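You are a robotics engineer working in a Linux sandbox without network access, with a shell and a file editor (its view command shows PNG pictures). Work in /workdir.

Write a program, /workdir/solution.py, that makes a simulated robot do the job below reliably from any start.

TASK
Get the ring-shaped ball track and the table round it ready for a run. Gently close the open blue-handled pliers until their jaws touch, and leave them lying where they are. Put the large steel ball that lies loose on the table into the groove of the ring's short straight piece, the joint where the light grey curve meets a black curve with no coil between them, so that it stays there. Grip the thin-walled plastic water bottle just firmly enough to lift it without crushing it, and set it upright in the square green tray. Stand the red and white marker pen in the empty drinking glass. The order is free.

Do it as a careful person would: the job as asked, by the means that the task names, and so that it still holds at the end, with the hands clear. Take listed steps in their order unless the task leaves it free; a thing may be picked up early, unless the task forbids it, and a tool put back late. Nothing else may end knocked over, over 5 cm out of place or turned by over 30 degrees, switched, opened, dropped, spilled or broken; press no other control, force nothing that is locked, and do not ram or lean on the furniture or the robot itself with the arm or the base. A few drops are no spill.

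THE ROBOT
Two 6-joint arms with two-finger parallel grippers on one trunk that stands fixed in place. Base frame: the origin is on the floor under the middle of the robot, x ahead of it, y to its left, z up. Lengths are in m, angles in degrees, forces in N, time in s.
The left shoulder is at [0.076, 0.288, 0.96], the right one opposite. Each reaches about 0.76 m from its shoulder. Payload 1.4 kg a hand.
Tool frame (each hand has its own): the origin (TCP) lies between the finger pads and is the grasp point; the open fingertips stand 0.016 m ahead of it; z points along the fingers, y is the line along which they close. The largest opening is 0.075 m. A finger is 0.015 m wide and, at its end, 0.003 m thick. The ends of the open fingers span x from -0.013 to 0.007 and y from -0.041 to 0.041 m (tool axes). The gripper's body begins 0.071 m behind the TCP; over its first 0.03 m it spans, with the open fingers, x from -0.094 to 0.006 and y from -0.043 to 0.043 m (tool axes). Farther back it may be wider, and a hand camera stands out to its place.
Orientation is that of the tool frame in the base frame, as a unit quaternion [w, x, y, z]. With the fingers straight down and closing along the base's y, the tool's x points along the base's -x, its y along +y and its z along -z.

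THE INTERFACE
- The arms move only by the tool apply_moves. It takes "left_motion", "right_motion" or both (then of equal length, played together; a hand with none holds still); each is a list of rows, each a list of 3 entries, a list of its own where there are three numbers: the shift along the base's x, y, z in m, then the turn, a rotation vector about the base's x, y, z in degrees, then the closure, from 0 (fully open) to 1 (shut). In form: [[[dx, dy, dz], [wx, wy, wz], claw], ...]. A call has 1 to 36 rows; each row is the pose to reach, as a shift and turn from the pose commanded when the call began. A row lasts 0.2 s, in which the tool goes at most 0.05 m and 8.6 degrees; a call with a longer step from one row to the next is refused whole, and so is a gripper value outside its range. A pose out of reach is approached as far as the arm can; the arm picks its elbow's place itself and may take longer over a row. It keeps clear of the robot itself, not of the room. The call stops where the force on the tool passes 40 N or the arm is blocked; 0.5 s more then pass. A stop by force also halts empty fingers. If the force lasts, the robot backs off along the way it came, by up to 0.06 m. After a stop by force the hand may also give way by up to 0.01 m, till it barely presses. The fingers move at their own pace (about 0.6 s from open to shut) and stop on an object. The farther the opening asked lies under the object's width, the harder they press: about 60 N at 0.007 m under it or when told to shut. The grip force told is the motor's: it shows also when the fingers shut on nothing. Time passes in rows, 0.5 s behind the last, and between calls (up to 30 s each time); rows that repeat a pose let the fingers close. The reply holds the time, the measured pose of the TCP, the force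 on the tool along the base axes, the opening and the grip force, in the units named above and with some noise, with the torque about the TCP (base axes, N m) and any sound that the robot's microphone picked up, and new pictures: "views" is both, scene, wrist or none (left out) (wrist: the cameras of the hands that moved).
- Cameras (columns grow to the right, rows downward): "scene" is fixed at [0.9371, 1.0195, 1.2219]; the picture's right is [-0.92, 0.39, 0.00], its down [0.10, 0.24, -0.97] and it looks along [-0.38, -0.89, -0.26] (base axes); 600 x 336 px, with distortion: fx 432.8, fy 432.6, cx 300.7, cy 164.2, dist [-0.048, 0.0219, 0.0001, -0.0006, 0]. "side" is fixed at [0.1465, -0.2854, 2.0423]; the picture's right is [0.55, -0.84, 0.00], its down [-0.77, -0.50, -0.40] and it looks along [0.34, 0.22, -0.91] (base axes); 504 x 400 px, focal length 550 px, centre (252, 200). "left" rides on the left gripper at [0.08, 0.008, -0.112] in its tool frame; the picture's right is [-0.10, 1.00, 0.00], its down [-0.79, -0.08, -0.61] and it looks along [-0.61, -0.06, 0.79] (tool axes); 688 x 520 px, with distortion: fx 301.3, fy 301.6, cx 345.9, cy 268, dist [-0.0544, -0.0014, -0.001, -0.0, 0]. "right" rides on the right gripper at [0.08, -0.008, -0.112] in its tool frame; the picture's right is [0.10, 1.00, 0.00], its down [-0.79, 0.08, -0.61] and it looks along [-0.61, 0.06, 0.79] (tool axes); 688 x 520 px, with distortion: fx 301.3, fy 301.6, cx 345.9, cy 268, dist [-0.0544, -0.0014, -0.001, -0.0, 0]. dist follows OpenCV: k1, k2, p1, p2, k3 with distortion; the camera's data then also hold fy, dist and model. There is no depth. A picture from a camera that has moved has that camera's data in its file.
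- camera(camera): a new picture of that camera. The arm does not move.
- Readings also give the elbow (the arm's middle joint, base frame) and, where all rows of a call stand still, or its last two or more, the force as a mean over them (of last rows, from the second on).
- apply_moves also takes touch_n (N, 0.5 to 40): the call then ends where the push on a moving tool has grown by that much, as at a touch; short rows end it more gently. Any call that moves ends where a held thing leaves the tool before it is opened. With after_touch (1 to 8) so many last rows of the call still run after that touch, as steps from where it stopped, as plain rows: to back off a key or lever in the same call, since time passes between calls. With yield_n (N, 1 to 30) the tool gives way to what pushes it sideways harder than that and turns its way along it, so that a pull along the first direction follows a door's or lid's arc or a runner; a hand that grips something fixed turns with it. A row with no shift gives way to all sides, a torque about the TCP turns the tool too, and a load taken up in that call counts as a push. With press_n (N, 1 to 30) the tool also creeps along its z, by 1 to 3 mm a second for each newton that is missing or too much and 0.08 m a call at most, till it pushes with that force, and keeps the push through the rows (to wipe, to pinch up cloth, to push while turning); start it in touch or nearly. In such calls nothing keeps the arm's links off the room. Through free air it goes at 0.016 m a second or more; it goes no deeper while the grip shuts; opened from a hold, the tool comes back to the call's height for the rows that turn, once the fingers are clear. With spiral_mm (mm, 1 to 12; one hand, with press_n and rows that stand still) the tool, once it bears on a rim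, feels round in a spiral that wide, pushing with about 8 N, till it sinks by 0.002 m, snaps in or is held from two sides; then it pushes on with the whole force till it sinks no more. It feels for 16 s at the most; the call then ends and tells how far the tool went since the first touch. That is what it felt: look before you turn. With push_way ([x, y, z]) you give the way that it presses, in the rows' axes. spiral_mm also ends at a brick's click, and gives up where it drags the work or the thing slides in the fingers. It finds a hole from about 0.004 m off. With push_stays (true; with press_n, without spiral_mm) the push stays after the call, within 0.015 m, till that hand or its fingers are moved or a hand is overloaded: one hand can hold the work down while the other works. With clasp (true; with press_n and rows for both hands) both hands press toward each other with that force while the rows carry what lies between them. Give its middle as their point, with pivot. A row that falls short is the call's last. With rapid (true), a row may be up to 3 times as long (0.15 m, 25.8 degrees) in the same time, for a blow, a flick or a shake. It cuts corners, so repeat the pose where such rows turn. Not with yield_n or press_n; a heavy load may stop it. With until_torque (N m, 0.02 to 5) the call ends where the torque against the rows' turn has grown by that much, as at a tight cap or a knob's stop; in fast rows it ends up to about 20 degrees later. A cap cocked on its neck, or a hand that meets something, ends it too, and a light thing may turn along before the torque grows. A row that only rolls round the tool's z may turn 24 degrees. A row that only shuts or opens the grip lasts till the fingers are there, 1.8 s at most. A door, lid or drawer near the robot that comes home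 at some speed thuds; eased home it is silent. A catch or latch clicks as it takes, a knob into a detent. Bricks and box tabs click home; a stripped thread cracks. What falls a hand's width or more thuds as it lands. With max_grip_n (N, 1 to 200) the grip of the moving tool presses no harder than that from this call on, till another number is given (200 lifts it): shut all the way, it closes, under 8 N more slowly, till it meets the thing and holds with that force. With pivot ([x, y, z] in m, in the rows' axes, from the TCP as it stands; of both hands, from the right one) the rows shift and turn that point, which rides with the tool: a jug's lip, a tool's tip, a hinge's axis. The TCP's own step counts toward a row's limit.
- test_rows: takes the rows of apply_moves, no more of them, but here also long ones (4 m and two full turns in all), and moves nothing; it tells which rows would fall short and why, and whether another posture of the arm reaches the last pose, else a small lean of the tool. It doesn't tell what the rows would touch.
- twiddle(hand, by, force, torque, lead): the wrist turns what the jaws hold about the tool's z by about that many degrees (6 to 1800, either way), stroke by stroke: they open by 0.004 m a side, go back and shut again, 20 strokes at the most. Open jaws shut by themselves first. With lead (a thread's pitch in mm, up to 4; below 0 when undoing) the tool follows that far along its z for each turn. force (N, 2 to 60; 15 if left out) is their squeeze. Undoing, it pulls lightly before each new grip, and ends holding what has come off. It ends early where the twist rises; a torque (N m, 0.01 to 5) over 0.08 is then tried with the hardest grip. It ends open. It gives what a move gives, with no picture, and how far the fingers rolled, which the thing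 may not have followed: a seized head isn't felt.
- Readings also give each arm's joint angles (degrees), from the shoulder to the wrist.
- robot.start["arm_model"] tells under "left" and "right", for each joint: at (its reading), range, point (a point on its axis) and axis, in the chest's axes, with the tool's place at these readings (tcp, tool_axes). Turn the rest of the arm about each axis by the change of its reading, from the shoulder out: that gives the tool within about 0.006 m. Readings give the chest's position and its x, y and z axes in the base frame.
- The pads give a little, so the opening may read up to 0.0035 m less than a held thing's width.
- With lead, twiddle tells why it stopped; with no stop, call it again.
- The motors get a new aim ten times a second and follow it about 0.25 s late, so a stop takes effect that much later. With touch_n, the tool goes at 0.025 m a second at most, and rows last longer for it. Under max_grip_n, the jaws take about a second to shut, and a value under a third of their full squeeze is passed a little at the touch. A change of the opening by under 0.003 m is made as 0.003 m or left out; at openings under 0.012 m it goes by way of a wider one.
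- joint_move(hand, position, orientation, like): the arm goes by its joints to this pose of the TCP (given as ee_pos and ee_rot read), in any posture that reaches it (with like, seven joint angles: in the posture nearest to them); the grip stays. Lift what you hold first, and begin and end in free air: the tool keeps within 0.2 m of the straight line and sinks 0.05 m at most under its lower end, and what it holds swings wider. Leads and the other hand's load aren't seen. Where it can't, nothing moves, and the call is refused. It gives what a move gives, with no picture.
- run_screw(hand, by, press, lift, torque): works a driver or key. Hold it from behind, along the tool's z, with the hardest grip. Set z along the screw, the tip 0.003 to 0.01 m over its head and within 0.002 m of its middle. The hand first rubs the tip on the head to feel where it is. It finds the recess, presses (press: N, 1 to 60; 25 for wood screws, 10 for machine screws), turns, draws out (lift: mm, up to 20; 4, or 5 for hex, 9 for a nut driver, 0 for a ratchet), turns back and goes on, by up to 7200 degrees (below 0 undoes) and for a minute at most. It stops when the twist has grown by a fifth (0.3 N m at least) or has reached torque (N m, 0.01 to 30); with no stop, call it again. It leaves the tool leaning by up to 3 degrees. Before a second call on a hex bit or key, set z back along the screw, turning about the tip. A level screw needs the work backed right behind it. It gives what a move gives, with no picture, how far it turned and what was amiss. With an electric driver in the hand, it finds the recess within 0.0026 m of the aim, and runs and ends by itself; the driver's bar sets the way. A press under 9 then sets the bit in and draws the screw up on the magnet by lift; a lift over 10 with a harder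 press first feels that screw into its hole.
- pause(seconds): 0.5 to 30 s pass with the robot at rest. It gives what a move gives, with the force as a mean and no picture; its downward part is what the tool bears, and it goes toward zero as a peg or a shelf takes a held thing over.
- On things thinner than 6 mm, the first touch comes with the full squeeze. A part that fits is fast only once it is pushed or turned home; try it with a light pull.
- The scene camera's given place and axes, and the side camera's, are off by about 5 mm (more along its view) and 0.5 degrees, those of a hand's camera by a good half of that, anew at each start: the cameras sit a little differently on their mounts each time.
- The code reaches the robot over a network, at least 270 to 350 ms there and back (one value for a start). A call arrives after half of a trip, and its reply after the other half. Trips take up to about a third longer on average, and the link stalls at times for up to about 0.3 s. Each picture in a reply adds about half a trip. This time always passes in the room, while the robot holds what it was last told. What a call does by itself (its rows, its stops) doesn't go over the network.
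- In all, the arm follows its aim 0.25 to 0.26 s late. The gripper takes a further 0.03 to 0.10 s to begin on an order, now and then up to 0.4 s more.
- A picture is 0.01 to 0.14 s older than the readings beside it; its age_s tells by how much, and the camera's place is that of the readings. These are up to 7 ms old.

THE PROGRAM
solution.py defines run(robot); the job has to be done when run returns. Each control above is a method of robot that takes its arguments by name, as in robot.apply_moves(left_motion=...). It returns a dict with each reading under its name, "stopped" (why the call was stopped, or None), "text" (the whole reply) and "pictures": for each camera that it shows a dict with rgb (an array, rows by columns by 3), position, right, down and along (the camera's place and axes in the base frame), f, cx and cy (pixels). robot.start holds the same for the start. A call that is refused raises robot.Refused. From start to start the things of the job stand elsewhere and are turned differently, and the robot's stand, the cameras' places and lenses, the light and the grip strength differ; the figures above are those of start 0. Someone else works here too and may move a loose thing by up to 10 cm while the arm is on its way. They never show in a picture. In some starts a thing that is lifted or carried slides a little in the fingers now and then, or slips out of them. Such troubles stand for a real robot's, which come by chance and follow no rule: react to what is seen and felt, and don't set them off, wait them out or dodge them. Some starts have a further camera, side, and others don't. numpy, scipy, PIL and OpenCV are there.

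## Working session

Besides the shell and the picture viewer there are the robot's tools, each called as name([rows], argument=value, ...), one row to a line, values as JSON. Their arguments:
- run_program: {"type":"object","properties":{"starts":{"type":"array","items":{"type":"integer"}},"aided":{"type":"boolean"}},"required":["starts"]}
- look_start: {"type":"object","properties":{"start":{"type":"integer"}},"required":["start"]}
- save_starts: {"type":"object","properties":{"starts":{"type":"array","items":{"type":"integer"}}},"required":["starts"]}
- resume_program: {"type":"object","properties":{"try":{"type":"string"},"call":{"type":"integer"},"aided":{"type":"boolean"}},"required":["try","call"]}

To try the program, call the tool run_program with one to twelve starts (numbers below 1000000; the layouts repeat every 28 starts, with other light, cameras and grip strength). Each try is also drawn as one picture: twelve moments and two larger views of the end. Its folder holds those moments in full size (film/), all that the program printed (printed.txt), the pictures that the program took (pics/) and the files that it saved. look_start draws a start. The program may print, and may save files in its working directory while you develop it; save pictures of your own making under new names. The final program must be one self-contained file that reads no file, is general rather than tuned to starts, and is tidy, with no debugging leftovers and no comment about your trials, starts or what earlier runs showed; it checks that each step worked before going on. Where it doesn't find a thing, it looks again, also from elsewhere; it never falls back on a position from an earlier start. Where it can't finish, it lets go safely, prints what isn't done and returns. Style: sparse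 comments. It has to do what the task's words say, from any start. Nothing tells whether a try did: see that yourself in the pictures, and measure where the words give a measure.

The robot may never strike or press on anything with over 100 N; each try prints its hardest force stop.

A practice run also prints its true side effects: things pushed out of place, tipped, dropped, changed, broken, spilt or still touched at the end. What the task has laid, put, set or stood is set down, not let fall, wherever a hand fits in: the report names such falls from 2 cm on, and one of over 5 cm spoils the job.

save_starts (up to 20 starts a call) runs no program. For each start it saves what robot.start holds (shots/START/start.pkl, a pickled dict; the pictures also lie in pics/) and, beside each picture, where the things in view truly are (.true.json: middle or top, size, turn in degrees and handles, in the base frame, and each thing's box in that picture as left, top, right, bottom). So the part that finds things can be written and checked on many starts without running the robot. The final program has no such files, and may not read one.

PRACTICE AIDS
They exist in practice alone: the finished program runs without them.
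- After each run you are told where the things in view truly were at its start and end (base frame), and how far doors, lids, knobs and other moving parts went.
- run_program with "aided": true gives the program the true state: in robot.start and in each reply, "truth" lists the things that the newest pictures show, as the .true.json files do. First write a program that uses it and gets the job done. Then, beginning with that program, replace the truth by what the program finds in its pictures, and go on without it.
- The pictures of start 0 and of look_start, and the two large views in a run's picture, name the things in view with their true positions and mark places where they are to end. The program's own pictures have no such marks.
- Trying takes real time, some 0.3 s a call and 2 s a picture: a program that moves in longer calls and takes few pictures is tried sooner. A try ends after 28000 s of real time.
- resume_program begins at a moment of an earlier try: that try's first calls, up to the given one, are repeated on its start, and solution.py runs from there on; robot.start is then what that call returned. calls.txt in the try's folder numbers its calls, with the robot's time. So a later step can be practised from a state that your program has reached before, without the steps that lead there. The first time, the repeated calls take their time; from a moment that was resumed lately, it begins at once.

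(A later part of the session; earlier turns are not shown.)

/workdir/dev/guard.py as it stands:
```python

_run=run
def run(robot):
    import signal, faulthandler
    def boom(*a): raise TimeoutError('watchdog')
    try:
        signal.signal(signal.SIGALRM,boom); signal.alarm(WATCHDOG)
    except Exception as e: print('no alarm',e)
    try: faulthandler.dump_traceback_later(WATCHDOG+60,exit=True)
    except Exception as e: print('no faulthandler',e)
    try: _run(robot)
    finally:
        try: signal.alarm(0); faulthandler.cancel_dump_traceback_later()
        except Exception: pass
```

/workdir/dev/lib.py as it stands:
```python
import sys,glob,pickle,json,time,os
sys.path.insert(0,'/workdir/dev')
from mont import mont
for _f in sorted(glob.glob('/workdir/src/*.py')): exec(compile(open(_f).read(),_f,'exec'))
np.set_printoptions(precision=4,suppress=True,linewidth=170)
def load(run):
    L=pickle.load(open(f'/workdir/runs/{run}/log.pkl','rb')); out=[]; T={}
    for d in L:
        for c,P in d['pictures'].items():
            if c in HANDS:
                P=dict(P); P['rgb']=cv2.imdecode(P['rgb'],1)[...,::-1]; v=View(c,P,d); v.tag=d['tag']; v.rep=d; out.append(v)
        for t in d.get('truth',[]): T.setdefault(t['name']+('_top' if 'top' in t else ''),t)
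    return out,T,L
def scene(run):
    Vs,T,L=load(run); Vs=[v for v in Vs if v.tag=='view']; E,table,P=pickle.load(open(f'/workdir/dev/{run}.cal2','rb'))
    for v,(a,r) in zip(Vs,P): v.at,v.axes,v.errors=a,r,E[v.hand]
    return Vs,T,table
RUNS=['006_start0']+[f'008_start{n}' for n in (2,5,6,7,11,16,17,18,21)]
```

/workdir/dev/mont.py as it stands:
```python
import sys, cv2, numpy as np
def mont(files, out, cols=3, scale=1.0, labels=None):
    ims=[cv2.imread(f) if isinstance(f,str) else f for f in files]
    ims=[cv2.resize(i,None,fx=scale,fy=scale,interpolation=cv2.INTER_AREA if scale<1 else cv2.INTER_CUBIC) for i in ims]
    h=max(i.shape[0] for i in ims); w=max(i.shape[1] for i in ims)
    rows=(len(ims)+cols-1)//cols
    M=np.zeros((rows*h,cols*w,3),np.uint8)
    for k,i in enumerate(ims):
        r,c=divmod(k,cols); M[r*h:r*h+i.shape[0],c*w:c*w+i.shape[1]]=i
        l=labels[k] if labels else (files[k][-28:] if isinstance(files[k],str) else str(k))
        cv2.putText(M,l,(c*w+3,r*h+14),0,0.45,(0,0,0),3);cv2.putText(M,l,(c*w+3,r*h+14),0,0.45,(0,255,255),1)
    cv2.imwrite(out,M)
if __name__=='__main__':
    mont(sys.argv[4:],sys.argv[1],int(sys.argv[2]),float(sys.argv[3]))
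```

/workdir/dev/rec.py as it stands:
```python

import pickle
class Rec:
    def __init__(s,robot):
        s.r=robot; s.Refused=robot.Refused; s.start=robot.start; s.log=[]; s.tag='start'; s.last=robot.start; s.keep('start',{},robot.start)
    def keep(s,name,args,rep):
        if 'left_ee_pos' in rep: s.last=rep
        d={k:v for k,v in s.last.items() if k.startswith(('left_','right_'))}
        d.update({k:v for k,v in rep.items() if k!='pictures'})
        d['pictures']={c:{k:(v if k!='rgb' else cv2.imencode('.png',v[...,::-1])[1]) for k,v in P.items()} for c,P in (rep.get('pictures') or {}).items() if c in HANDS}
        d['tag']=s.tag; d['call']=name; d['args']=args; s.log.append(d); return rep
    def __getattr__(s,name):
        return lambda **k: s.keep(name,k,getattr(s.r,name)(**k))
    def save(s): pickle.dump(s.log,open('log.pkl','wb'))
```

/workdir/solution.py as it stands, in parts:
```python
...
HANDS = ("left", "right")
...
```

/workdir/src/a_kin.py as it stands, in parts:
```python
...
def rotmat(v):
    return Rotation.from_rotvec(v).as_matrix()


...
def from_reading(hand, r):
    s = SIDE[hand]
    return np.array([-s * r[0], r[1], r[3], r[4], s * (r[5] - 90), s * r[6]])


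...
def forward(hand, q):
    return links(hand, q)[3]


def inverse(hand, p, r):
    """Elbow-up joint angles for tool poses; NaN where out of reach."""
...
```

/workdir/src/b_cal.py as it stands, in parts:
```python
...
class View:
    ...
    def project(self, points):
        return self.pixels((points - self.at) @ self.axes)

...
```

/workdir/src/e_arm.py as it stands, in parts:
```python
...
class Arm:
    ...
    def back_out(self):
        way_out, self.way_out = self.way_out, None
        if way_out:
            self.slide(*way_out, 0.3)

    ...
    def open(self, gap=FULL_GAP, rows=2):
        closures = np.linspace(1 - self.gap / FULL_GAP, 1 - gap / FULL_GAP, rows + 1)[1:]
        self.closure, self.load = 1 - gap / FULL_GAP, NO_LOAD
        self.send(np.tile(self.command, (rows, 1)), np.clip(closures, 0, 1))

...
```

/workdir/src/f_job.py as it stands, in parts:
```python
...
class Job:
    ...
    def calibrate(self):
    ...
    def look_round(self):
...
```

```bash
cd /workdir; cat > dev/build.sh <<'E'
#!/bin/bash
# usage: dev/build.sh dev/main.py
cd /workdir; cat src/*.py dev/rec.py "$@" dev/guard.py > solution.py; python3 -c "import ast;ast.parse(open('/workdir/solution.py').read())" && echo built
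E
chmod +x dev/build.sh; cat > dev/y1.py <<'E'
WATCHDOG=1200
def run(robot):
    import traceback
    b=Rec(robot); job=Job(b)
    try:
        b.tag='view'; job.calibrate(); print('support',job.calibration.support,'table',job.calibration.table)
        pickle.dump((job.calibration.errors,job.calibration.table,[(v.at,v.axes) for v in job.calibration.views]),open('cal.pkl','wb'))
        for task in (close_pliers,seat_ball,stand_pen,move_bottle):
            b.tag='round'; job.look_round(); print({k:(*np.round(t.at[:2],3).tolist(),round(t.score,2)) for k,t in job.things.items()})
            b.tag=task.__name__
            try: task(job); print(b.tag,'ok',len(b.log))
            except Failed as e:
                print(b.tag,'FAILED',e,len(b.log))
                for a in job.arms.values():
                    a.open(); a.back_out()
        b.tag='round'; job.look_round(); print({k:(*np.round(t.at[:2],3).tolist(),round(t.score,2),t.opening) for k,t in job.things.items()})
    except Exception: traceback.print_exc()
    finally: b.save()
E
dev/build.sh dev/y1.py
```

```text
built
```

run_program(starts=[1], aided=true)

```text
start 1: the program ran to its end; ended at 774 s after 314 calls; force stops 0; side effects: none; picture: runs/011_start1/film.png
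truly, at the start (base frame, m): pliers handle middle [0.374, -0.044, 0.755], turned to 25.0 degrees (shut 0.0, open 30.0); large steel ball middle [0.532, 0.081, 0.759], turned -119.0 degrees; straight track groove top [0.62, 0.156, 0.791], turned -10.0 degrees; water bottle middle [0.736, -0.228, 0.856], turned 33.0 degrees; pin tray top [0.566, -0.198, 0.752], turned -135.0 degrees; marker pen middle [0.463, -0.129, 0.759], turned 29.0 degrees; rinsing glass middle [0.643, -0.026, 0.796], turned -159.0 degrees; long-nose pliers middle [0.41, -0.014, 0.755], turned -45.0 degrees; speckled track curve middle [0.518, 0.231, 0.787], turned -135.0 degrees; pin tray middle [0.566, -0.198, 0.76], turned -135.0 degrees; steel ball middle [0.478, 0.341, 0.798], turned -135.0 degrees; coil lead middle [0.448, 0.388, 0.796]; taped coil middle [0.482, 0.365, 0.789], turned -98.0 degrees; sensor wire middle [0.545, 0.331, 0.791]; sensor wire middle [0.546, 0.344, 0.792]; straight track piece middle [0.619, 0.152, 0.781], turned -10.0 degrees
truly, at the end (base frame, m): pliers handle middle [0.364, -0.025, 0.755], turned to 0.1 degrees (shut 0.0, open 30.0); large steel ball middle [0.606, 0.161, 0.81], turned -2.0 degrees; straight track groove top [0.62, 0.157, 0.791], turned -10.0 degrees; water bottle middle [0.565, -0.189, 0.858], turned 55.0 degrees; pin tray top [0.565, -0.198, 0.752], turned -135.0 degrees; marker pen middle [0.651, -0.035, 0.821], turned -33.0 degrees; rinsing glass middle [0.643, -0.026, 0.796], turned -159.0 degrees; coil lead middle [0.448, 0.388, 0.796]; steel ball middle [0.478, 0.341, 0.798], turned -135.0 degrees; taped coil middle [0.482, 0.365, 0.789], turned -98.0 degrees; lid middle [0.565, -0.189, 0.962], turned 55.0 degrees; sensor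 wire middle [0.425, 0.562, 0.754]; sensor wire middle [0.433, 0.562, 0.755]; speckled track curve middle [0.518, 0.231, 0.787], turned -135.0 degrees; coil lead middle [0.454, 0.575, 0.754]; coil lead middle [0.442, 0.582, 0.752]
truly, parts that move: pliers handle turns from 0 (shut) to 30 (open) degrees: 25 at the start, 0.1 to 25 on the way, 0.1 at the end; tare button slides from 0 (shut) to 2 (open) mm: -0 at the start, -0 to -0 on the way, -0 at the end; scale power button slides from 0 (shut) to 2 (open) mm: -0 at the start, -0 to -0 on the way, -0 at the end
support 809.1370656674284 table 0.748851223219121
{'ring': (0.62, 0.157, 0.87), 'tray': (0.566, -0.199, 0.54), 'bottle': (0.742, -0.23, 0.7), 'glass': (0.645, -0.026, 0.77), 'pen': (0.463, -0.13, 0.75), 'pliers': (0.422, -0.045, 0.78), 'ball': (0.535, 0.08, 0.78)}
close_pliers ok 99
{'ring': (0.62, 0.157, 0.87), 'tray': (0.567, -0.199, 0.54), 'bottle': (0.742, -0.23, 0.7), 'glass': (0.645, -0.026, 0.81), 'pen': (0.463, -0.13, 0.76), 'pliers': (0.412, -0.037, 0.58), 'ball': (0.535, 0.08, 0.78)}
seat_ball FAILED the ring is not where it was 147
{'ring': (0.62, 0.157, 0.87), 'tray': (0.567, -0.199, 0.54), 'bottle': (0.742, -0.23, 0.7), 'glass': (0.645, -0.026, 0.78), 'pen': (0.463, -0.13, 0.75), 'pliers': (0.412, -0.036, 0.58)}
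   pen plan right -1.0 0.095 0.0 0.0 1.5
stand_pen ok 220
{'ring': (0.62, 0.157, 0.87), 'tray': (0.567, -0.199, 0.54), 'bottle': (0.743, -0.23, 0.7), 'glass': (0.646, -0.026, 0.71), 'pliers': (0.412, -0.037, 0.59)}
   bottle plan right 0.36 [0.    0.    0.112] [ 0.89253894  0.41619774 -0.17364818]
move_bottle ok 289
{'ring': (0.62, 0.157, 0.86, 0), 'glass': (0.646, -0.026, 0.68, 0), 'pliers': (0.412, -0.037, 0.58, 0)}
```

View /workdir/runs/011_start1/film.png

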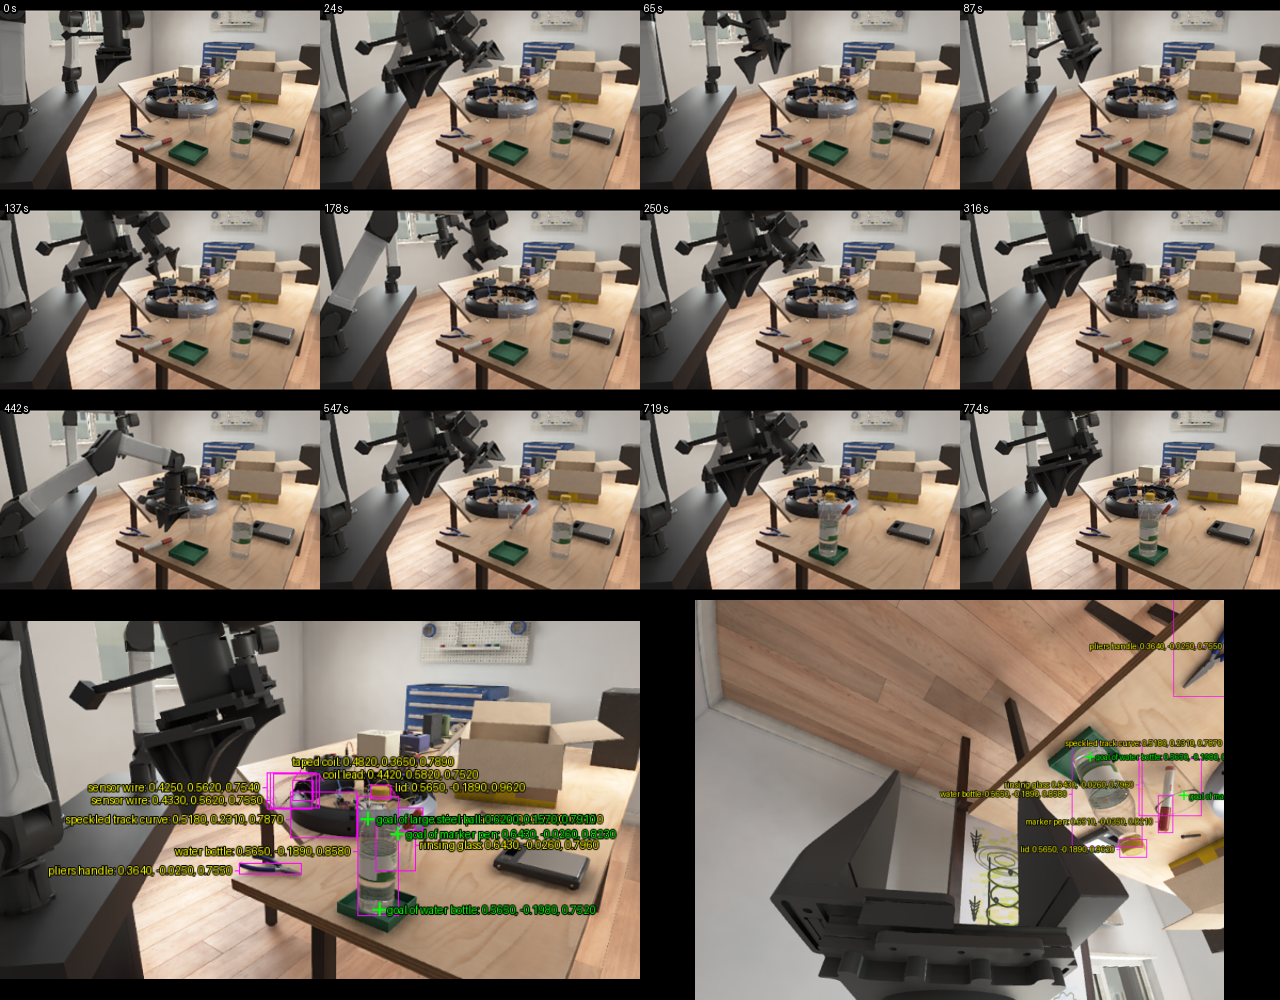

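```bash
cd /workdir; cat > /tmp/v.py <<'E'
exec(open('/workdir/dev/lib.py').read())
Vs,T,L=load(sys.argv[1]); V=[v for v in Vs if v.tag not in('view','round','start')]
mont([v.rgb[...,::-1].copy() for v in V],'/tmp/m.png',4,.6,[f'{k} {v.tag} {v.hand}' for k,v in enumerate(V)])
E
python3 /tmp/v.py 011_start1
```

```text
(no output)
```

View /tmp/m.png

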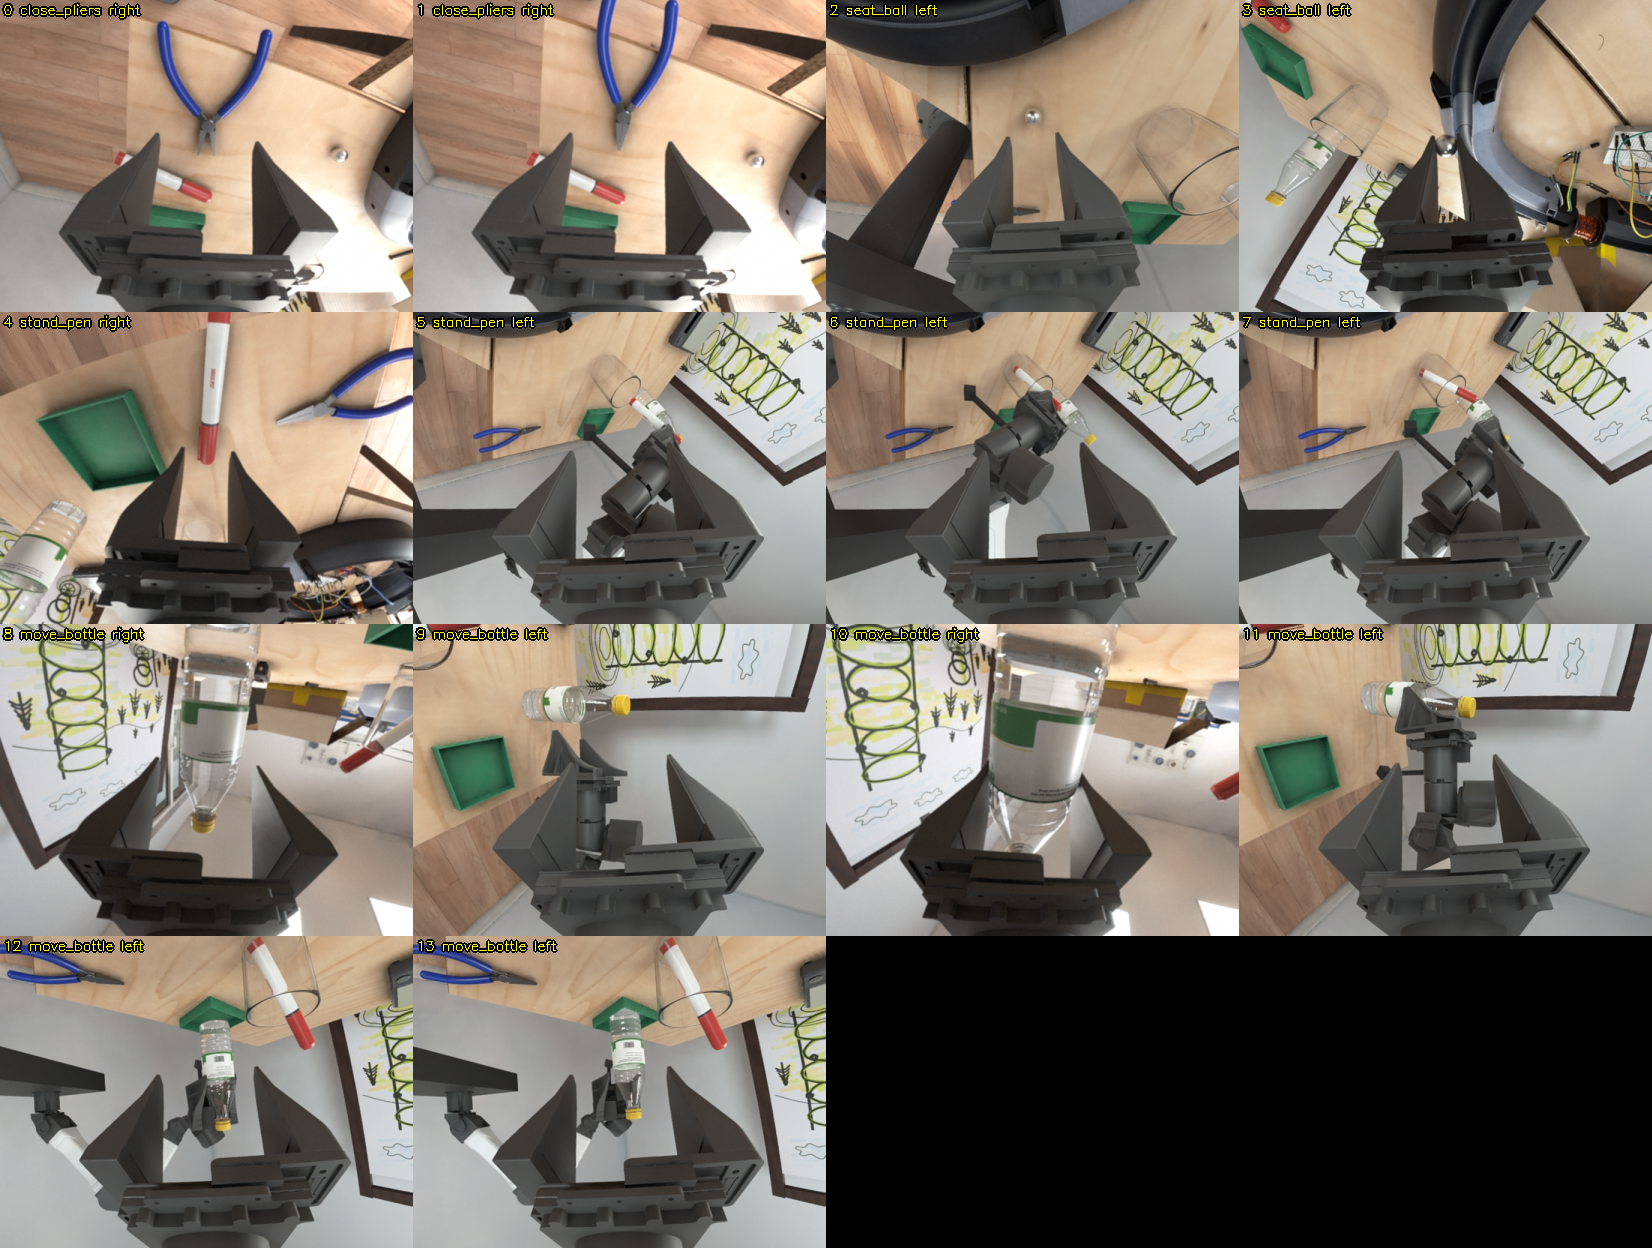

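```bash
cd /workdir; cat > dev/calls.py <<'E'
exec(open('/workdir/dev/lib.py').read())
L=pickle.load(open(f'/workdir/runs/{sys.argv[1]}/log.pkl','rb'))
a,b=int(sys.argv[2]),int(sys.argv[3]); h=None; names=sys.argv[4:]
for k,d in enumerate(L):
    A=d['args']; h=next((x for x in HANDS if x+'_motion' in A),A.get('hand',A.get('camera',h)))
    if not a<=k<b or h is None: continue
    rows=A.get(h+'_motion',[]); tr=[t for t in d.get('truth',[]) if any(t['name'].startswith(n) for n in names) and 'centre' in t] if d['call']=='camera' else ''
    print(k,d['call'][:5],h[0],'t%.0f'%d.get('time',0),len(rows) or '',np.round(np.array(rows[-1][0])*1e3,1) if rows else '','p',np.round(np.array(d[h+'_ee_pos'])*1e3,1),'g%.1f/%.0f'%(d[h+'_finger_gap']*1e3,d[h+'_grip_force']),'F',np.round(d[h+'_wrist_force']).astype(int),d.get('stopped') or '',[(t['centre'],t.get('tilt',t.get('now'))) for t in tr] or '', 'SOUND' if 'heard' in d.get('text','') or 'sound' in d.get('text','') else '')
E
python3 dev/calls.py 011_start1 80 100 pliers; python3 dev/calls.py 011_start1 122 150 large
```

```text
80 apply r t200 2 [ 1.8 -5.1 -2. ] p [407.6 -34.5 783.2] g75.2/0 F [-8 -5  1]   
81 pause r t201   p [407.3 -34.  783.2] g75.2/0 F [-4 -2  1]   
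82 apply r t202 3 [2.8 5.  9. ] p [407.6 -32.9 784.4] g75.2/0 F [-2 -2 -1]   
83 pause r t204   p [407.6 -32.8 784.5] g75.2/0 F [ 0  0 -1]   
84 apply r t206 9 [ -2.4  -2.9 -29.8] p [409.4 -32.2 766.1] g75.2/0 F [-2 -1  3]   
85 pause r t208   p [409.4 -32.2 766.1] g75.2/0 F [-1 -2  3]   
86 apply r t209 3 [-1.8  1.4 -2.3] p [408.3 -30.9 766. ] g75.2/0 F [-1  0  4]   
87 pause r t210   p [408.4 -31.2 765.9] g75.2/0 F [-3 -2  4]   
88 apply r t212 3 [ 0.9 -0.9 -1.9] p [408.5 -31.  765.8] g75.2/0 F [2 0 5]   
89 pause r t213   p [408.5 -31.1 765.7] g75.2/0 F [-2 -2  4]   
90 apply r t214 2 [ 0.3 -1.9 -2.4] p [409.1 -31.8 765.5] g75.2/0 F [-1 -1  6]   
91 pause r t216   p [409.1 -31.8 765.5] g75.2/0 F [-1  0  5]   
92 apply r t222 4 [0. 0. 0.] p [408.8 -33.1 765.3] g14.4/8 F [ 0 -1  5]   
93 apply r t224 4 [0. 0. 0.] p [408.8 -33.  765.3] g14.4/8 F [-1 -1  5]   
94 apply r t225 4 [0. 0. 0.] p [408.8 -33.  765.3] g14.4/8 F [ 0 -2  5]   
95 apply r t227 4 [0. 0. 0.] p [422.5 -17.2 768.6] g74.8/0 F [1 1 6]   
96 apply r t230 11 [ 6.2 -3.4 75.4] p [409.7 -38.  821.3] g75.2/0 F [ 4  3 -2]   
97 pause r t232   p [409.7 -37.7 821.2] g75.2/0 F [ 1  1 -1]   
98 camer r t0   p [409.7 -37.7 821.2] g75.2/0 F [ 1  1 -1]  [([0.364, -0.025, 0.755], 0.1)] 
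99 joint l t233   p [ 317.2  393.6 1032.5] g75.2/0 F [-2  0  0]   
122 apply l t307 2 [0. 0. 0.] p [ 315.7  395.3 1033.1] g36.0/0 F [2 2 1]   
123 apply l t312 18 [ 157.2 -101.3  -72.8] p [467.6 295.1 963.1] g36.0/0 F [-8  0 -3]   
124 apply l t316 18 [  58.2 -222.2 -136.5] p [530.9  73.  829.1] g36.0/0 F [-6  4  0]   
125 pause l t318   p [530.9  73.  829.2] g36.0/0 F [-6  4  0]   
126 camer l t0   p [530.9  73.  829.2] g36.0/0 F [-6  4  0]  [([0.532, 0.081, 0.759], 0)] 
127 apply l t320 5 [ -0.5  -1.7 -38.8] p [528.9  71.1 790.2] g36.0/0 F [0 0 1]   
128 pause l t322   p [528.9  71.1 790.1] g36.0/0 F [-2  1  2]   
129 apply l t323 2 [ 2.  -0.4 -0.4] p [532.2  69.5 789.3] g36.0/0 F [ 2 -1  1]   
130 pause l t324   p [532.1  69.5 789.2] g36.0/0 F [2 1 2]   
131 apply l t326 7 [ -2.6  -1.  -22.1] p [530.   69.5 768.9] g36.0/0 F [-8  4  1]   
132 pause l t328   p [530.   69.3 769. ] g36.0/0 F [-2  2  1]   
133 apply l t329 3 [ 2.1  3.7 -0.8] p [531.9  70.5 768.7] g36.0/0 F [-3  1  3]   
134 pause l t331   p [531.9  70.2 768.9] g36.0/0 F [ 1 -2  2]   
135 apply l t332 2 [0. 0. 0.] p [531.4  71.  768.8] g24.0/0 F [ 5 -3  3]   
136 apply l t333 2 [-0.2 -0.5 -0.8] p [531.2  70.8 768.6] g24.0/0 F [ 6 -4  3]   
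137 pause l t335   p [531.2  70.8 768.6] g24.0/1 F [ 6 -3  3]   
138 apply l t336 2 [-0.4 -0.4 -1.2] p [530.5  70.4 768.5] g24.0/0 F [-3  1  3]   
139 pause l t337   p [530.5  70.3 768.5] g24.0/0 F [-3  1  2]   
140 apply l t339 4 [0. 0. 0.] p [530.   70.9 768.6] g16.8/10 F [ 5 -2  2]   
141 apply l t341 4 [0. 0. 0.] p [530.   70.9 768.6] g16.8/9 F [ 4 -3  4]   
142 apply l t344 10 [ 1.   0.8 71.8] p [527.6  73.  823.3] g16.8/9 F [-2  1 -2]   
143 apply l t349 21 [84.  36.9 94.8] p [611.6 109.6 915.9] g16.8/9 F [10 -3  0]   
144 apply l t352 11 [ -2.4  52.6 -66.7] p [612.4 161.1 861.9] g16.8/9 F [ 5 -1  1]   
145 pause l t353   p [612.2 161.2 861.6] g16.8/9 F [ 4 -1  1]   
146 camer l t0   p [612.2 161.2 861.6] g16.8/9 F [ 4 -1  1]  [([0.605, 0.161, 0.849], 32)] 
147 apply l t356 2 [0. 0. 0.] p [612.6 160.7 861.7] g74.8/0 F [ 4 -1  0]   
148 apply l t357 3 [ 9.9  1.9 10.5] p [618.7 163.9 869.2] g74.8/0 F [-7  1 -2]   
149 apply r t358 2 [0. 0. 0.] p [ 315.3 -395.2 1032.4] g75.2/0 F [1 0 0]   
```

```bash
cd /workdir; python3 dev/calls.py 011_start1 182 221 marker; python3 dev/calls.py 011_start1 250 290 water
```

```text
182 pause r t454   p [ 486.5 -112.8  766.7] g36.0/0 F [7 2 3]   
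183 apply r t455 2 [0. 0. 0.] p [ 485.7 -112.6  766.7] g24.8/0 F [-6 -2  3]   
184 apply r t456 2 [ 0.8 -0.8  1. ] p [ 485.9 -112.8  766.7] g24.8/0 F [-5 -2  3]   
185 pause r t458   p [ 485.9 -112.8  766.7] g24.8/0 F [-5 -3  2]   
186 apply r t459 2 [-0.3 -0.8 -1.3] p [ 486.2 -113.   766.8] g24.8/0 F [1 0 4]   
187 pause r t460   p [ 486.2 -113.   766.7] g24.8/0 F [0 0 3]   
188 apply r t461 2 [-0.  -0.6 -1. ] p [ 486.5 -113.5  766.7] g24.8/0 F [-3 -1  3]   
189 pause r t463   p [ 486.5 -113.5  766.7] g24.8/0 F [-2 -1  3]   
190 apply r t464 2 [-0.8 -0.1 -1.4] p [ 486.5 -113.1  766.8] g24.8/0 F [6 3 4]   
191 pause r t465   p [ 486.4 -113.2  766.7] g24.8/0 F [5 2 5]   
192 apply r t467 4 [0. 0. 0.] p [ 486.4 -113.3  766.6] g19.6/21 F [-3 -1  5]   
193 apply r t469 4 [0. 0. 0.] p [ 486.4 -113.3  766.6] g19.6/21 F [-2 -1  4]   
194 apply r t472 11 [ 2.8  1.6 76.3] p [ 481.5 -115.5  819.2] g19.6/22 F [-1 -1 -2]   
195 apply r t476 14 [ 67.9  33.6 163.7] p [551.9 -82.8 985.1] g19.6/22 F [-7 -7 -5]   
196 apply r t479 11 [ 93.5  56.6 -37.6] p [647.  -26.6 963.1] g19.6/22 F [0 0 1]   
197 apply l t484 17 [128.1 -76.  -21.7] p [ 438.1  321.7 1010.6] g74.8/0 F [-4  0 -2]   
198 apply l t488 17 [  89.9 -137.    11.4] p [ 529.4  186.4 1022.3] g74.8/0 F [-3 -1 -1]   
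199 pause l t489   p [ 529.4  186.3 1022.3] g74.8/0 F [-4  0  0]   
200 camer l t0   p [ 529.4  186.3 1022.3] g74.8/0 F [-4  0  0]  [([0.649, -0.031, 0.931], 81)] 
201 apply r t492 3 [  0.3  -0.2 -13.4] p [647.8 -25.6 951.1] g19.6/22 F [5 4 1]   
202 pause r t493   p [647.6 -25.2 950.7] g19.6/22 F [1 0 2]   
203 pause r t494   p [647.9 -25.3 950.5] g19.6/21 F [0 0 2]   
204 apply r t496 3 [ 0.9 -2.9  7.7] p [646.4 -28.4 943.6] g19.6/21 F [ 2  1 -1]   
205 pause r t497   p [646.3 -28.2 943.5] g19.6/21 F [-1 -1 -1]   
206 apply r t498 2 [0.6 0.2 3.2] p [647.  -27.6 943.6] g19.6/21 F [ 2  2 -2]   
207 pause r t500   p [647.  -27.6 943.7] g19.6/22 F [ 2  2 -2]   
208 apply r t503 12 [ -5.8   5.4 -90.4] p [644.  -22.8 869.5] g19.6/21 F [-1  0  2]   
209 apply r t505 4 [-1.3 -0.1 -9.5] p [643.1 -22.  862.2] g19.6/21 F [0 1 1]   
210 pause r t506   p [643.1 -22.  862.1] g19.6/21 F [1 1 2]   
211 apply r t507 3 [-0.9 -1.1 -3.2] p [642.5 -22.6 860.7] g19.6/21 F [2 1 0]   
212 pause r t509   p [642.6 -22.9 860.5] g19.6/21 F [-3 -3  2]   
213 pause r t510   p [642.6 -22.9 860.5] g19.6/22 F [-2 -3  4]   
214 camer l t0   p [ 530.1  185.7 1023.1] g74.8/0 F [-3  0 -1]  [([0.646, -0.028, 0.83], 82)] 
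215 apply r t514 5 [0. 0. 0.] p [642.9 -23.5 861.2] g45.6/0 F [ 0 -1  0]   
216 pause r t515   p [642.9 -23.5 861.2] g45.6/0 F [-1  0  0]   
217 apply r t519 16 [  7.3  -3.  117.9] p [646.1 -24.7 955.7] g45.6/0 F [ 0  0 -2]   
218 pause r t520   p [646.2 -24.7 956. ] g45.6/0 F [ 0  0 -2]   
219 camer l t0   p [ 530.3  185.  1023.3] g74.8/0 F [-1  1  0]  [([0.651, -0.035, 0.821], 58)] 
220 apply l t525 17 [-94.6 139.2  -9.8] p [ 440.8  319.2 1011.6] g74.8/0 F [4 0 2]   
250 apply l t624 18 [  18.  -393.9   24.4] p [ 566.4 -143.3 1055.3] g74.8/0 F [-7  9 -2]   
251 pause l t625   p [ 566.3 -143.5 1055.5] g74.8/0 F [-5  6  0]   
252 camer l t0   p [ 566.3 -143.5 1055.5] g74.8/0 F [-5  6  0]  [([0.736, -0.228, 0.856], 0)] 
253 apply r t627 4 [29.5  8.2  4.6] p [ 704.2 -250.5  862.3] g75.2/0 F [-6  0  2]   
254 pause r t628   p [ 704.2 -250.4  862.5] g75.2/0 F [-5  0  2]   
255 apply r t630 2 [ 1.1  1.8 -1.8] p [ 705.2 -248.2  859.3] g75.2/0 F [-4  0  2]   
256 pause r t631   p [ 705.3 -248.2  859.4] g75.2/0 F [-5  0  3]   
257 apply r t634 8 [38.9 19.3  1.2] p [ 744.  -225.6  862.6] g75.2/0 F [-11  -1   3]   
258 pause r t635   p [ 744.4 -225.7  862.6] g75.2/0 F [-7  0  1]   
259 apply r t636 2 [ 1.4 -7.1 -1. ] p [ 745.4 -229.   861.8] g75.2/0 F [-3  0  0]   
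260 pause r t638   p [ 745.5 -229.2  861.7] g75.2/0 F [-4  0  1]   
261 apply r t640 4 [0. 0. 0.] p [ 745.5 -228.8  861.9] g62.0/10 F [-4  1  2]   
262 apply r t642 4 [0. 0. 0.] p [ 745.5 -228.7  861.9] g62.0/10 F [-4  2  1]   
263 pause r t643   p [ 745.5 -228.7  861.9] g62.0/10 F [-3 -1  2]   
264 camer r t0   p [ 745.5 -228.7  861.9] g62.0/10 F [-3 -1  2]  [([0.743, -0.228, 0.858], 3)] 
265 apply r t647 12 [ 1.1  0.  56.3] p [ 737.7 -231.1  866. ] g61.6/7 F [ 5  0 -5]   
266 pause r t648   p [ 737.7 -231.1  866.1] g61.6/7 F [ 5  0 -5]   
267 apply r t650 5 [ 2.   2.6 29.8] p [ 739.9 -231.   891.3] g61.6/7 F [-2  0 -4]   
268 pause r t652   p [ 739.9 -230.8  891.8] g61.6/6 F [ 3  0 -5]   
269 apply r t654 5 [  2.5   4.7 -16.7] p [ 743.7 -227.5  896.6] g61.6/7 F [-10   0   0]   
270 pause r t655   p [ 743.7 -227.9  896.8] g61.6/7 F [-4  1 -1]   
271 pause r t656   p [ 743.7 -227.9  896.7] g61.6/7 F [-4  0 -1]   
272 camer l t0   p [ 566.4 -145.1 1056.2] g74.8/0 F [-4  4  0]  [([0.743, -0.231, 0.891], 4)] 
273 apply r t661 15 [-92.8  12.3  -8.4] p [ 651.5 -213.9  881.8] g61.6/7 F [ 6  0 -5]   
274 apply r t665 15 [-86.7  16.2  -2.9] p [ 568.6 -197.1  889.8] g61.6/7 F [ 5  0 -4]   
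275 apply r t667 7 [ -2.7   1.8 -26.2] p [ 564.6 -196.2  873.8] g61.6/7 F [-4  0 -1]   
276 pause r t668   p [ 564.6 -196.3  873.9] g61.6/7 F [-3  1 -1]   
277 apply r t670 5 [ 5.4  0.4 25.2] p [ 569.1 -195.6  886.1] g61.6/6 F [ 2  0 -6]   
278 pause r t671   p [ 569.1 -195.6  886.1] g61.6/6 F [ 2 -1 -4]   
279 apply l t676 19 [ -13.1  183.9 -126.2] p [555.   36.7 931.1] g74.8/0 F [-11   2  -3]   
280 pause l t678   p [555.   36.7 931.2] g74.8/0 F [-6  1 -1]   
281 camer l t0   p [555.   36.7 931.2] g74.8/0 F [-6  1 -1]  [([0.567, -0.195, 0.882], 5)] 
282 apply r t683 18 [ -4.8   1.5 -68.1] p [ 568.2 -189.8  859.6] g61.6/6 F [-6  0  6]   
283 pause r t684   p [ 568.2 -189.7  859.6] g61.6/6 F [-5  0  5]   
284 apply r t686 4 [0. 0. 0.] p [ 569.3 -192.4  847.1] g75.2/0 F [-2  0  1]   
285 pause r t687   p [ 569.3 -192.4  847.1] g75.2/0 F [-2 -1  1]   
286 apply r t690 10 [-21.4 -58.9  32.6] p [ 549.7 -251.4  870. ] g75.2/0 F [ 4  0 -3]   
287 pause r t691   p [ 549.7 -251.4  869.8] g75.2/0 F [ 4  1 -2]   
288 camer l t0   p [555.5  37.1 931. ] g74.8/0 F [-5  1  1]  [([0.565, -0.189, 0.858], 0)] 
289 apply l t696 15 [-69.5 226.5  71.1] p [485.2 261.5 992.9] g74.8/0 F [-2 -1 -2]   
```

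```bash
cd /workdir; cat > /tmp/b.py <<'E'
exec(open('/workdir/dev/lib.py').read())
Vs,T,L=load('011_start1')
for k in list(range(253,266))+list(range(281,289)):
    print(k,[(t['centre'],t.get('tilt')) for t in L[k].get('truth',[]) if t['name']=='water bottle'],end=' ')
print()
for k in range(90,97): print(k,[(t['centre'],t.get('now'),t.get('pivot')) for t in L[k].get('truth',[]) if t['name']=='pliers handle'])
# command vs reading
cmd={}
for k,d in enumerate(L):
    A=d['args']
    if d['call']=='joint_move': cmd[A['hand']]=forward(A['hand'],from_reading(A['hand'],A['like']))
    for h in HANDS:
        if h+'_motion' in A and h in cmd:
            s,w,c=A[h+'_motion'][-1]; cmd[h]=(cmd[h][0]+s,rotmat(np.radians(w))@cmd[h][1])
            if h=='right' and 245<k<290: q=from_reading(h,d[h+'_joint angles']); print(k,q,np.round(inverse(h,*cmd[h])-q,2))
print(L[284]['text'][:900])
V=[v for v in Vs if v.tag=='round']
ims=[]
for v in V[8:12]:
    u=v.project(np.array([.62,.157,.80])).astype(int); 
    ims.append(cv2.resize(cv2.getRectSubPix(v.rgb[...,::-1].copy(),(120,120),(float(u[0]),float(u[1]))),None,fx=4,fy=4,interpolation=cv2.INTER_CUBIC))
v=[v for v in Vs if v.tag=='seat_ball'][1]
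ims.append(cv2.resize(v.rgb[80:300,260:480,::-1],(480,480),interpolation=cv2.INTER_CUBIC))
v=[v for v in Vs if v.tag=='close_pliers']
ims.append(cv2.resize(v[0].rgb[140:280,280:420,::-1],(480,480),interpolation=cv2.INTER_CUBIC))
mont(ims,'/tmp/m.png',3,1)
E
python3 /tmp/b.py
```

```text
253 [([0.736, -0.228, 0.856], 0)] 254 [([0.736, -0.228, 0.856], 0)] 255 [([0.736, -0.228, 0.856], 0)] 256 [([0.736, -0.228, 0.856], 0)] 257 [([0.741, -0.223, 0.857], 0)] 258 [([0.741, -0.223, 0.856], 0)] 259 [([0.741, -0.223, 0.857], 0)] 260 [([0.741, -0.223, 0.857], 0)] 261 [([0.743, -0.228, 0.858], 3)] 262 [([0.743, -0.228, 0.858], 3)] 263 [([0.743, -0.228, 0.858], 3)] 264 [([0.743, -0.228, 0.858], 3)] 265 [([0.736, -0.231, 0.858], 3)] 281 [([0.567, -0.195, 0.882], 5)] 282 [([0.565, -0.189, 0.858], 0)] 283 [([0.565, -0.189, 0.858], 0)] 284 [([0.565, -0.189, 0.858], 0)] 285 [([0.565, -0.189, 0.858], 0)] 286 [([0.565, -0.189, 0.858], 0)] 287 [([0.565, -0.189, 0.858], 0)] 288 [([0.565, -0.189, 0.858], 0)] 
90 [([0.374, -0.044, 0.755], 25.0, [0.421, -0.043, 0.755])]
91 [([0.374, -0.044, 0.755], 25.0, [0.421, -0.043, 0.755])]
92 [([0.364, -0.025, 0.755], 0.1, [0.41, -0.036, 0.755])]
93 [([0.364, -0.025, 0.755], 0.1, [0.41, -0.036, 0.755])]
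94 [([0.364, -0.025, 0.755], 0.1, [0.41, -0.036, 0.755])]
95 [([0.364, -0.025, 0.755], 0.1, [0.41, -0.036, 0.755])]
96 [([0.364, -0.025, 0.755], 0.1, [0.41, -0.036, 0.755])]
246 [ -3.   51.6  97.5 -47.8  26.9   2.6] [ 0.21  0.57  0.22 -0.2   0.25  0.22]
253 [ -2.   55.4  88.5 -43.   26.1   2.1] [ 0.42  0.77 -0.57  0.39 -0.7  -0.25]
255 [ -1.5  55.8  88.2 -43.   25.1   2.3] [ 0.23  0.68 -0.64  0.67 -0.14  0.19]
257 [  0.6  63.1  72.1 -34.5  24.1   1.6] [ 0.1   0.88 -0.6   0.42 -0.7  -0.21]
259 [  0.4  63.3  71.8 -34.4  23.7   1.7] [-0.13  0.77 -0.41  0.49 -0.87  0.34]
261 [  0.4  63.4  71.7 -34.5  23.8   1.6] [-0.13  0.67 -0.31  0.59 -0.97  0.44]
262 [  0.4  63.4  71.7 -34.5  23.8   1.6] [-0.13  0.67 -0.31  0.59 -0.97  0.44]
265 [  0.5  60.3  71.9 -26.3  22.8   1.7] [-0.23 -2.7  -0.51 -2.51  0.03  0.34]
267 [  0.3  58.1  71.9 -26.3  23.6   1.5] [-0.13 -2.5  -0.7  -3.74  0.45 -0.23]
269 [  0.5  58.6  71.9 -29.3  23.8   1.6] [ 0.05 -0.43 -0.89 -3.85  0.45  0.14]
273 [ -2.9  47.9  93.6 -33.5  46.    7.7] [-0.08 -2.19 -0.44 -2.85  0.87  0.61]
274 [ -4.8  39.3 104.5 -25.   65.9  22.6] [-0.25 -1.85 -0.33 -1.17  1.54  0.7 ]
275 [ -4.8  41.4 104.7 -25.4  66.7  23.3] [-0.25 -0.13 -0.96 -1.74  2.    0.43]
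277 [ -4.8  40.7 104.  -26.2  67.4  22.9] [-0.25 -1.71 -0.74 -2.37  1.75 -0.19]
282 [ -4.5  45.5 104.5 -33.5  69.2  22.9] [-0.05  1.63  0.08  0.12 -2.3   0.62]
284 [ -4.4  46.5 104.5 -32.6  67.3  23.9] [-0.15  0.63  0.08 -0.78 -0.4  -0.38]
286 [-12.4  40.7 106.3 -18.5  74.   36.8] [-0.25 -0.94  0.13  0.73  0.39  0.64]
time: 685.6
left_ee_pos: [0.5553, 0.037, 0.9311]
left_ee_rot: [0.324, 0.655, 0.622, -0.281]
left_wrist_force: [-5.5, 1.0, -1.5]
left_mean force: [-5.8, 0.99, -0.89]
left_wrist_torque: [0.04, -0.08, -0.02]
left_finger_gap: 0.0748
left_grip_force: 0.1
left_joint angles: [18.5, 53.2, 0.0, 46.1, 56.9, 43.8, -64.2]
left_elbow: [0.2789, 0.227, 1.118]
right_ee_pos: [0.5693, -0.1924, 0.8471]
right_ee_rot: [0.529, -0.401, 0.657, 0.358]
right_wrist_force: [-2.3, 0.3, 0.7]
right_mean force: [-2.97, 0.27, 2.23]
right_wrist_torque: [0.04, 0.04, 0.03]
right_finger_gap: 0.0752
right_grip_force: 0.1
right_joint angles: [-4.4, 46.5, 0.0, 104.5, -32.6, 22.7, -23.9]
right_elbow: [0.271, -0.3161, 1.142]
right joints allow a turn about the tool's z of: [140.0, -90.0]
chest position: [-0.0, -0.0001, 0.96]
chest axes: [[1.0, 0.0, 0.0], [0.0, 1.0, 0.0], [0.0, 0.0, 1.0]]
```

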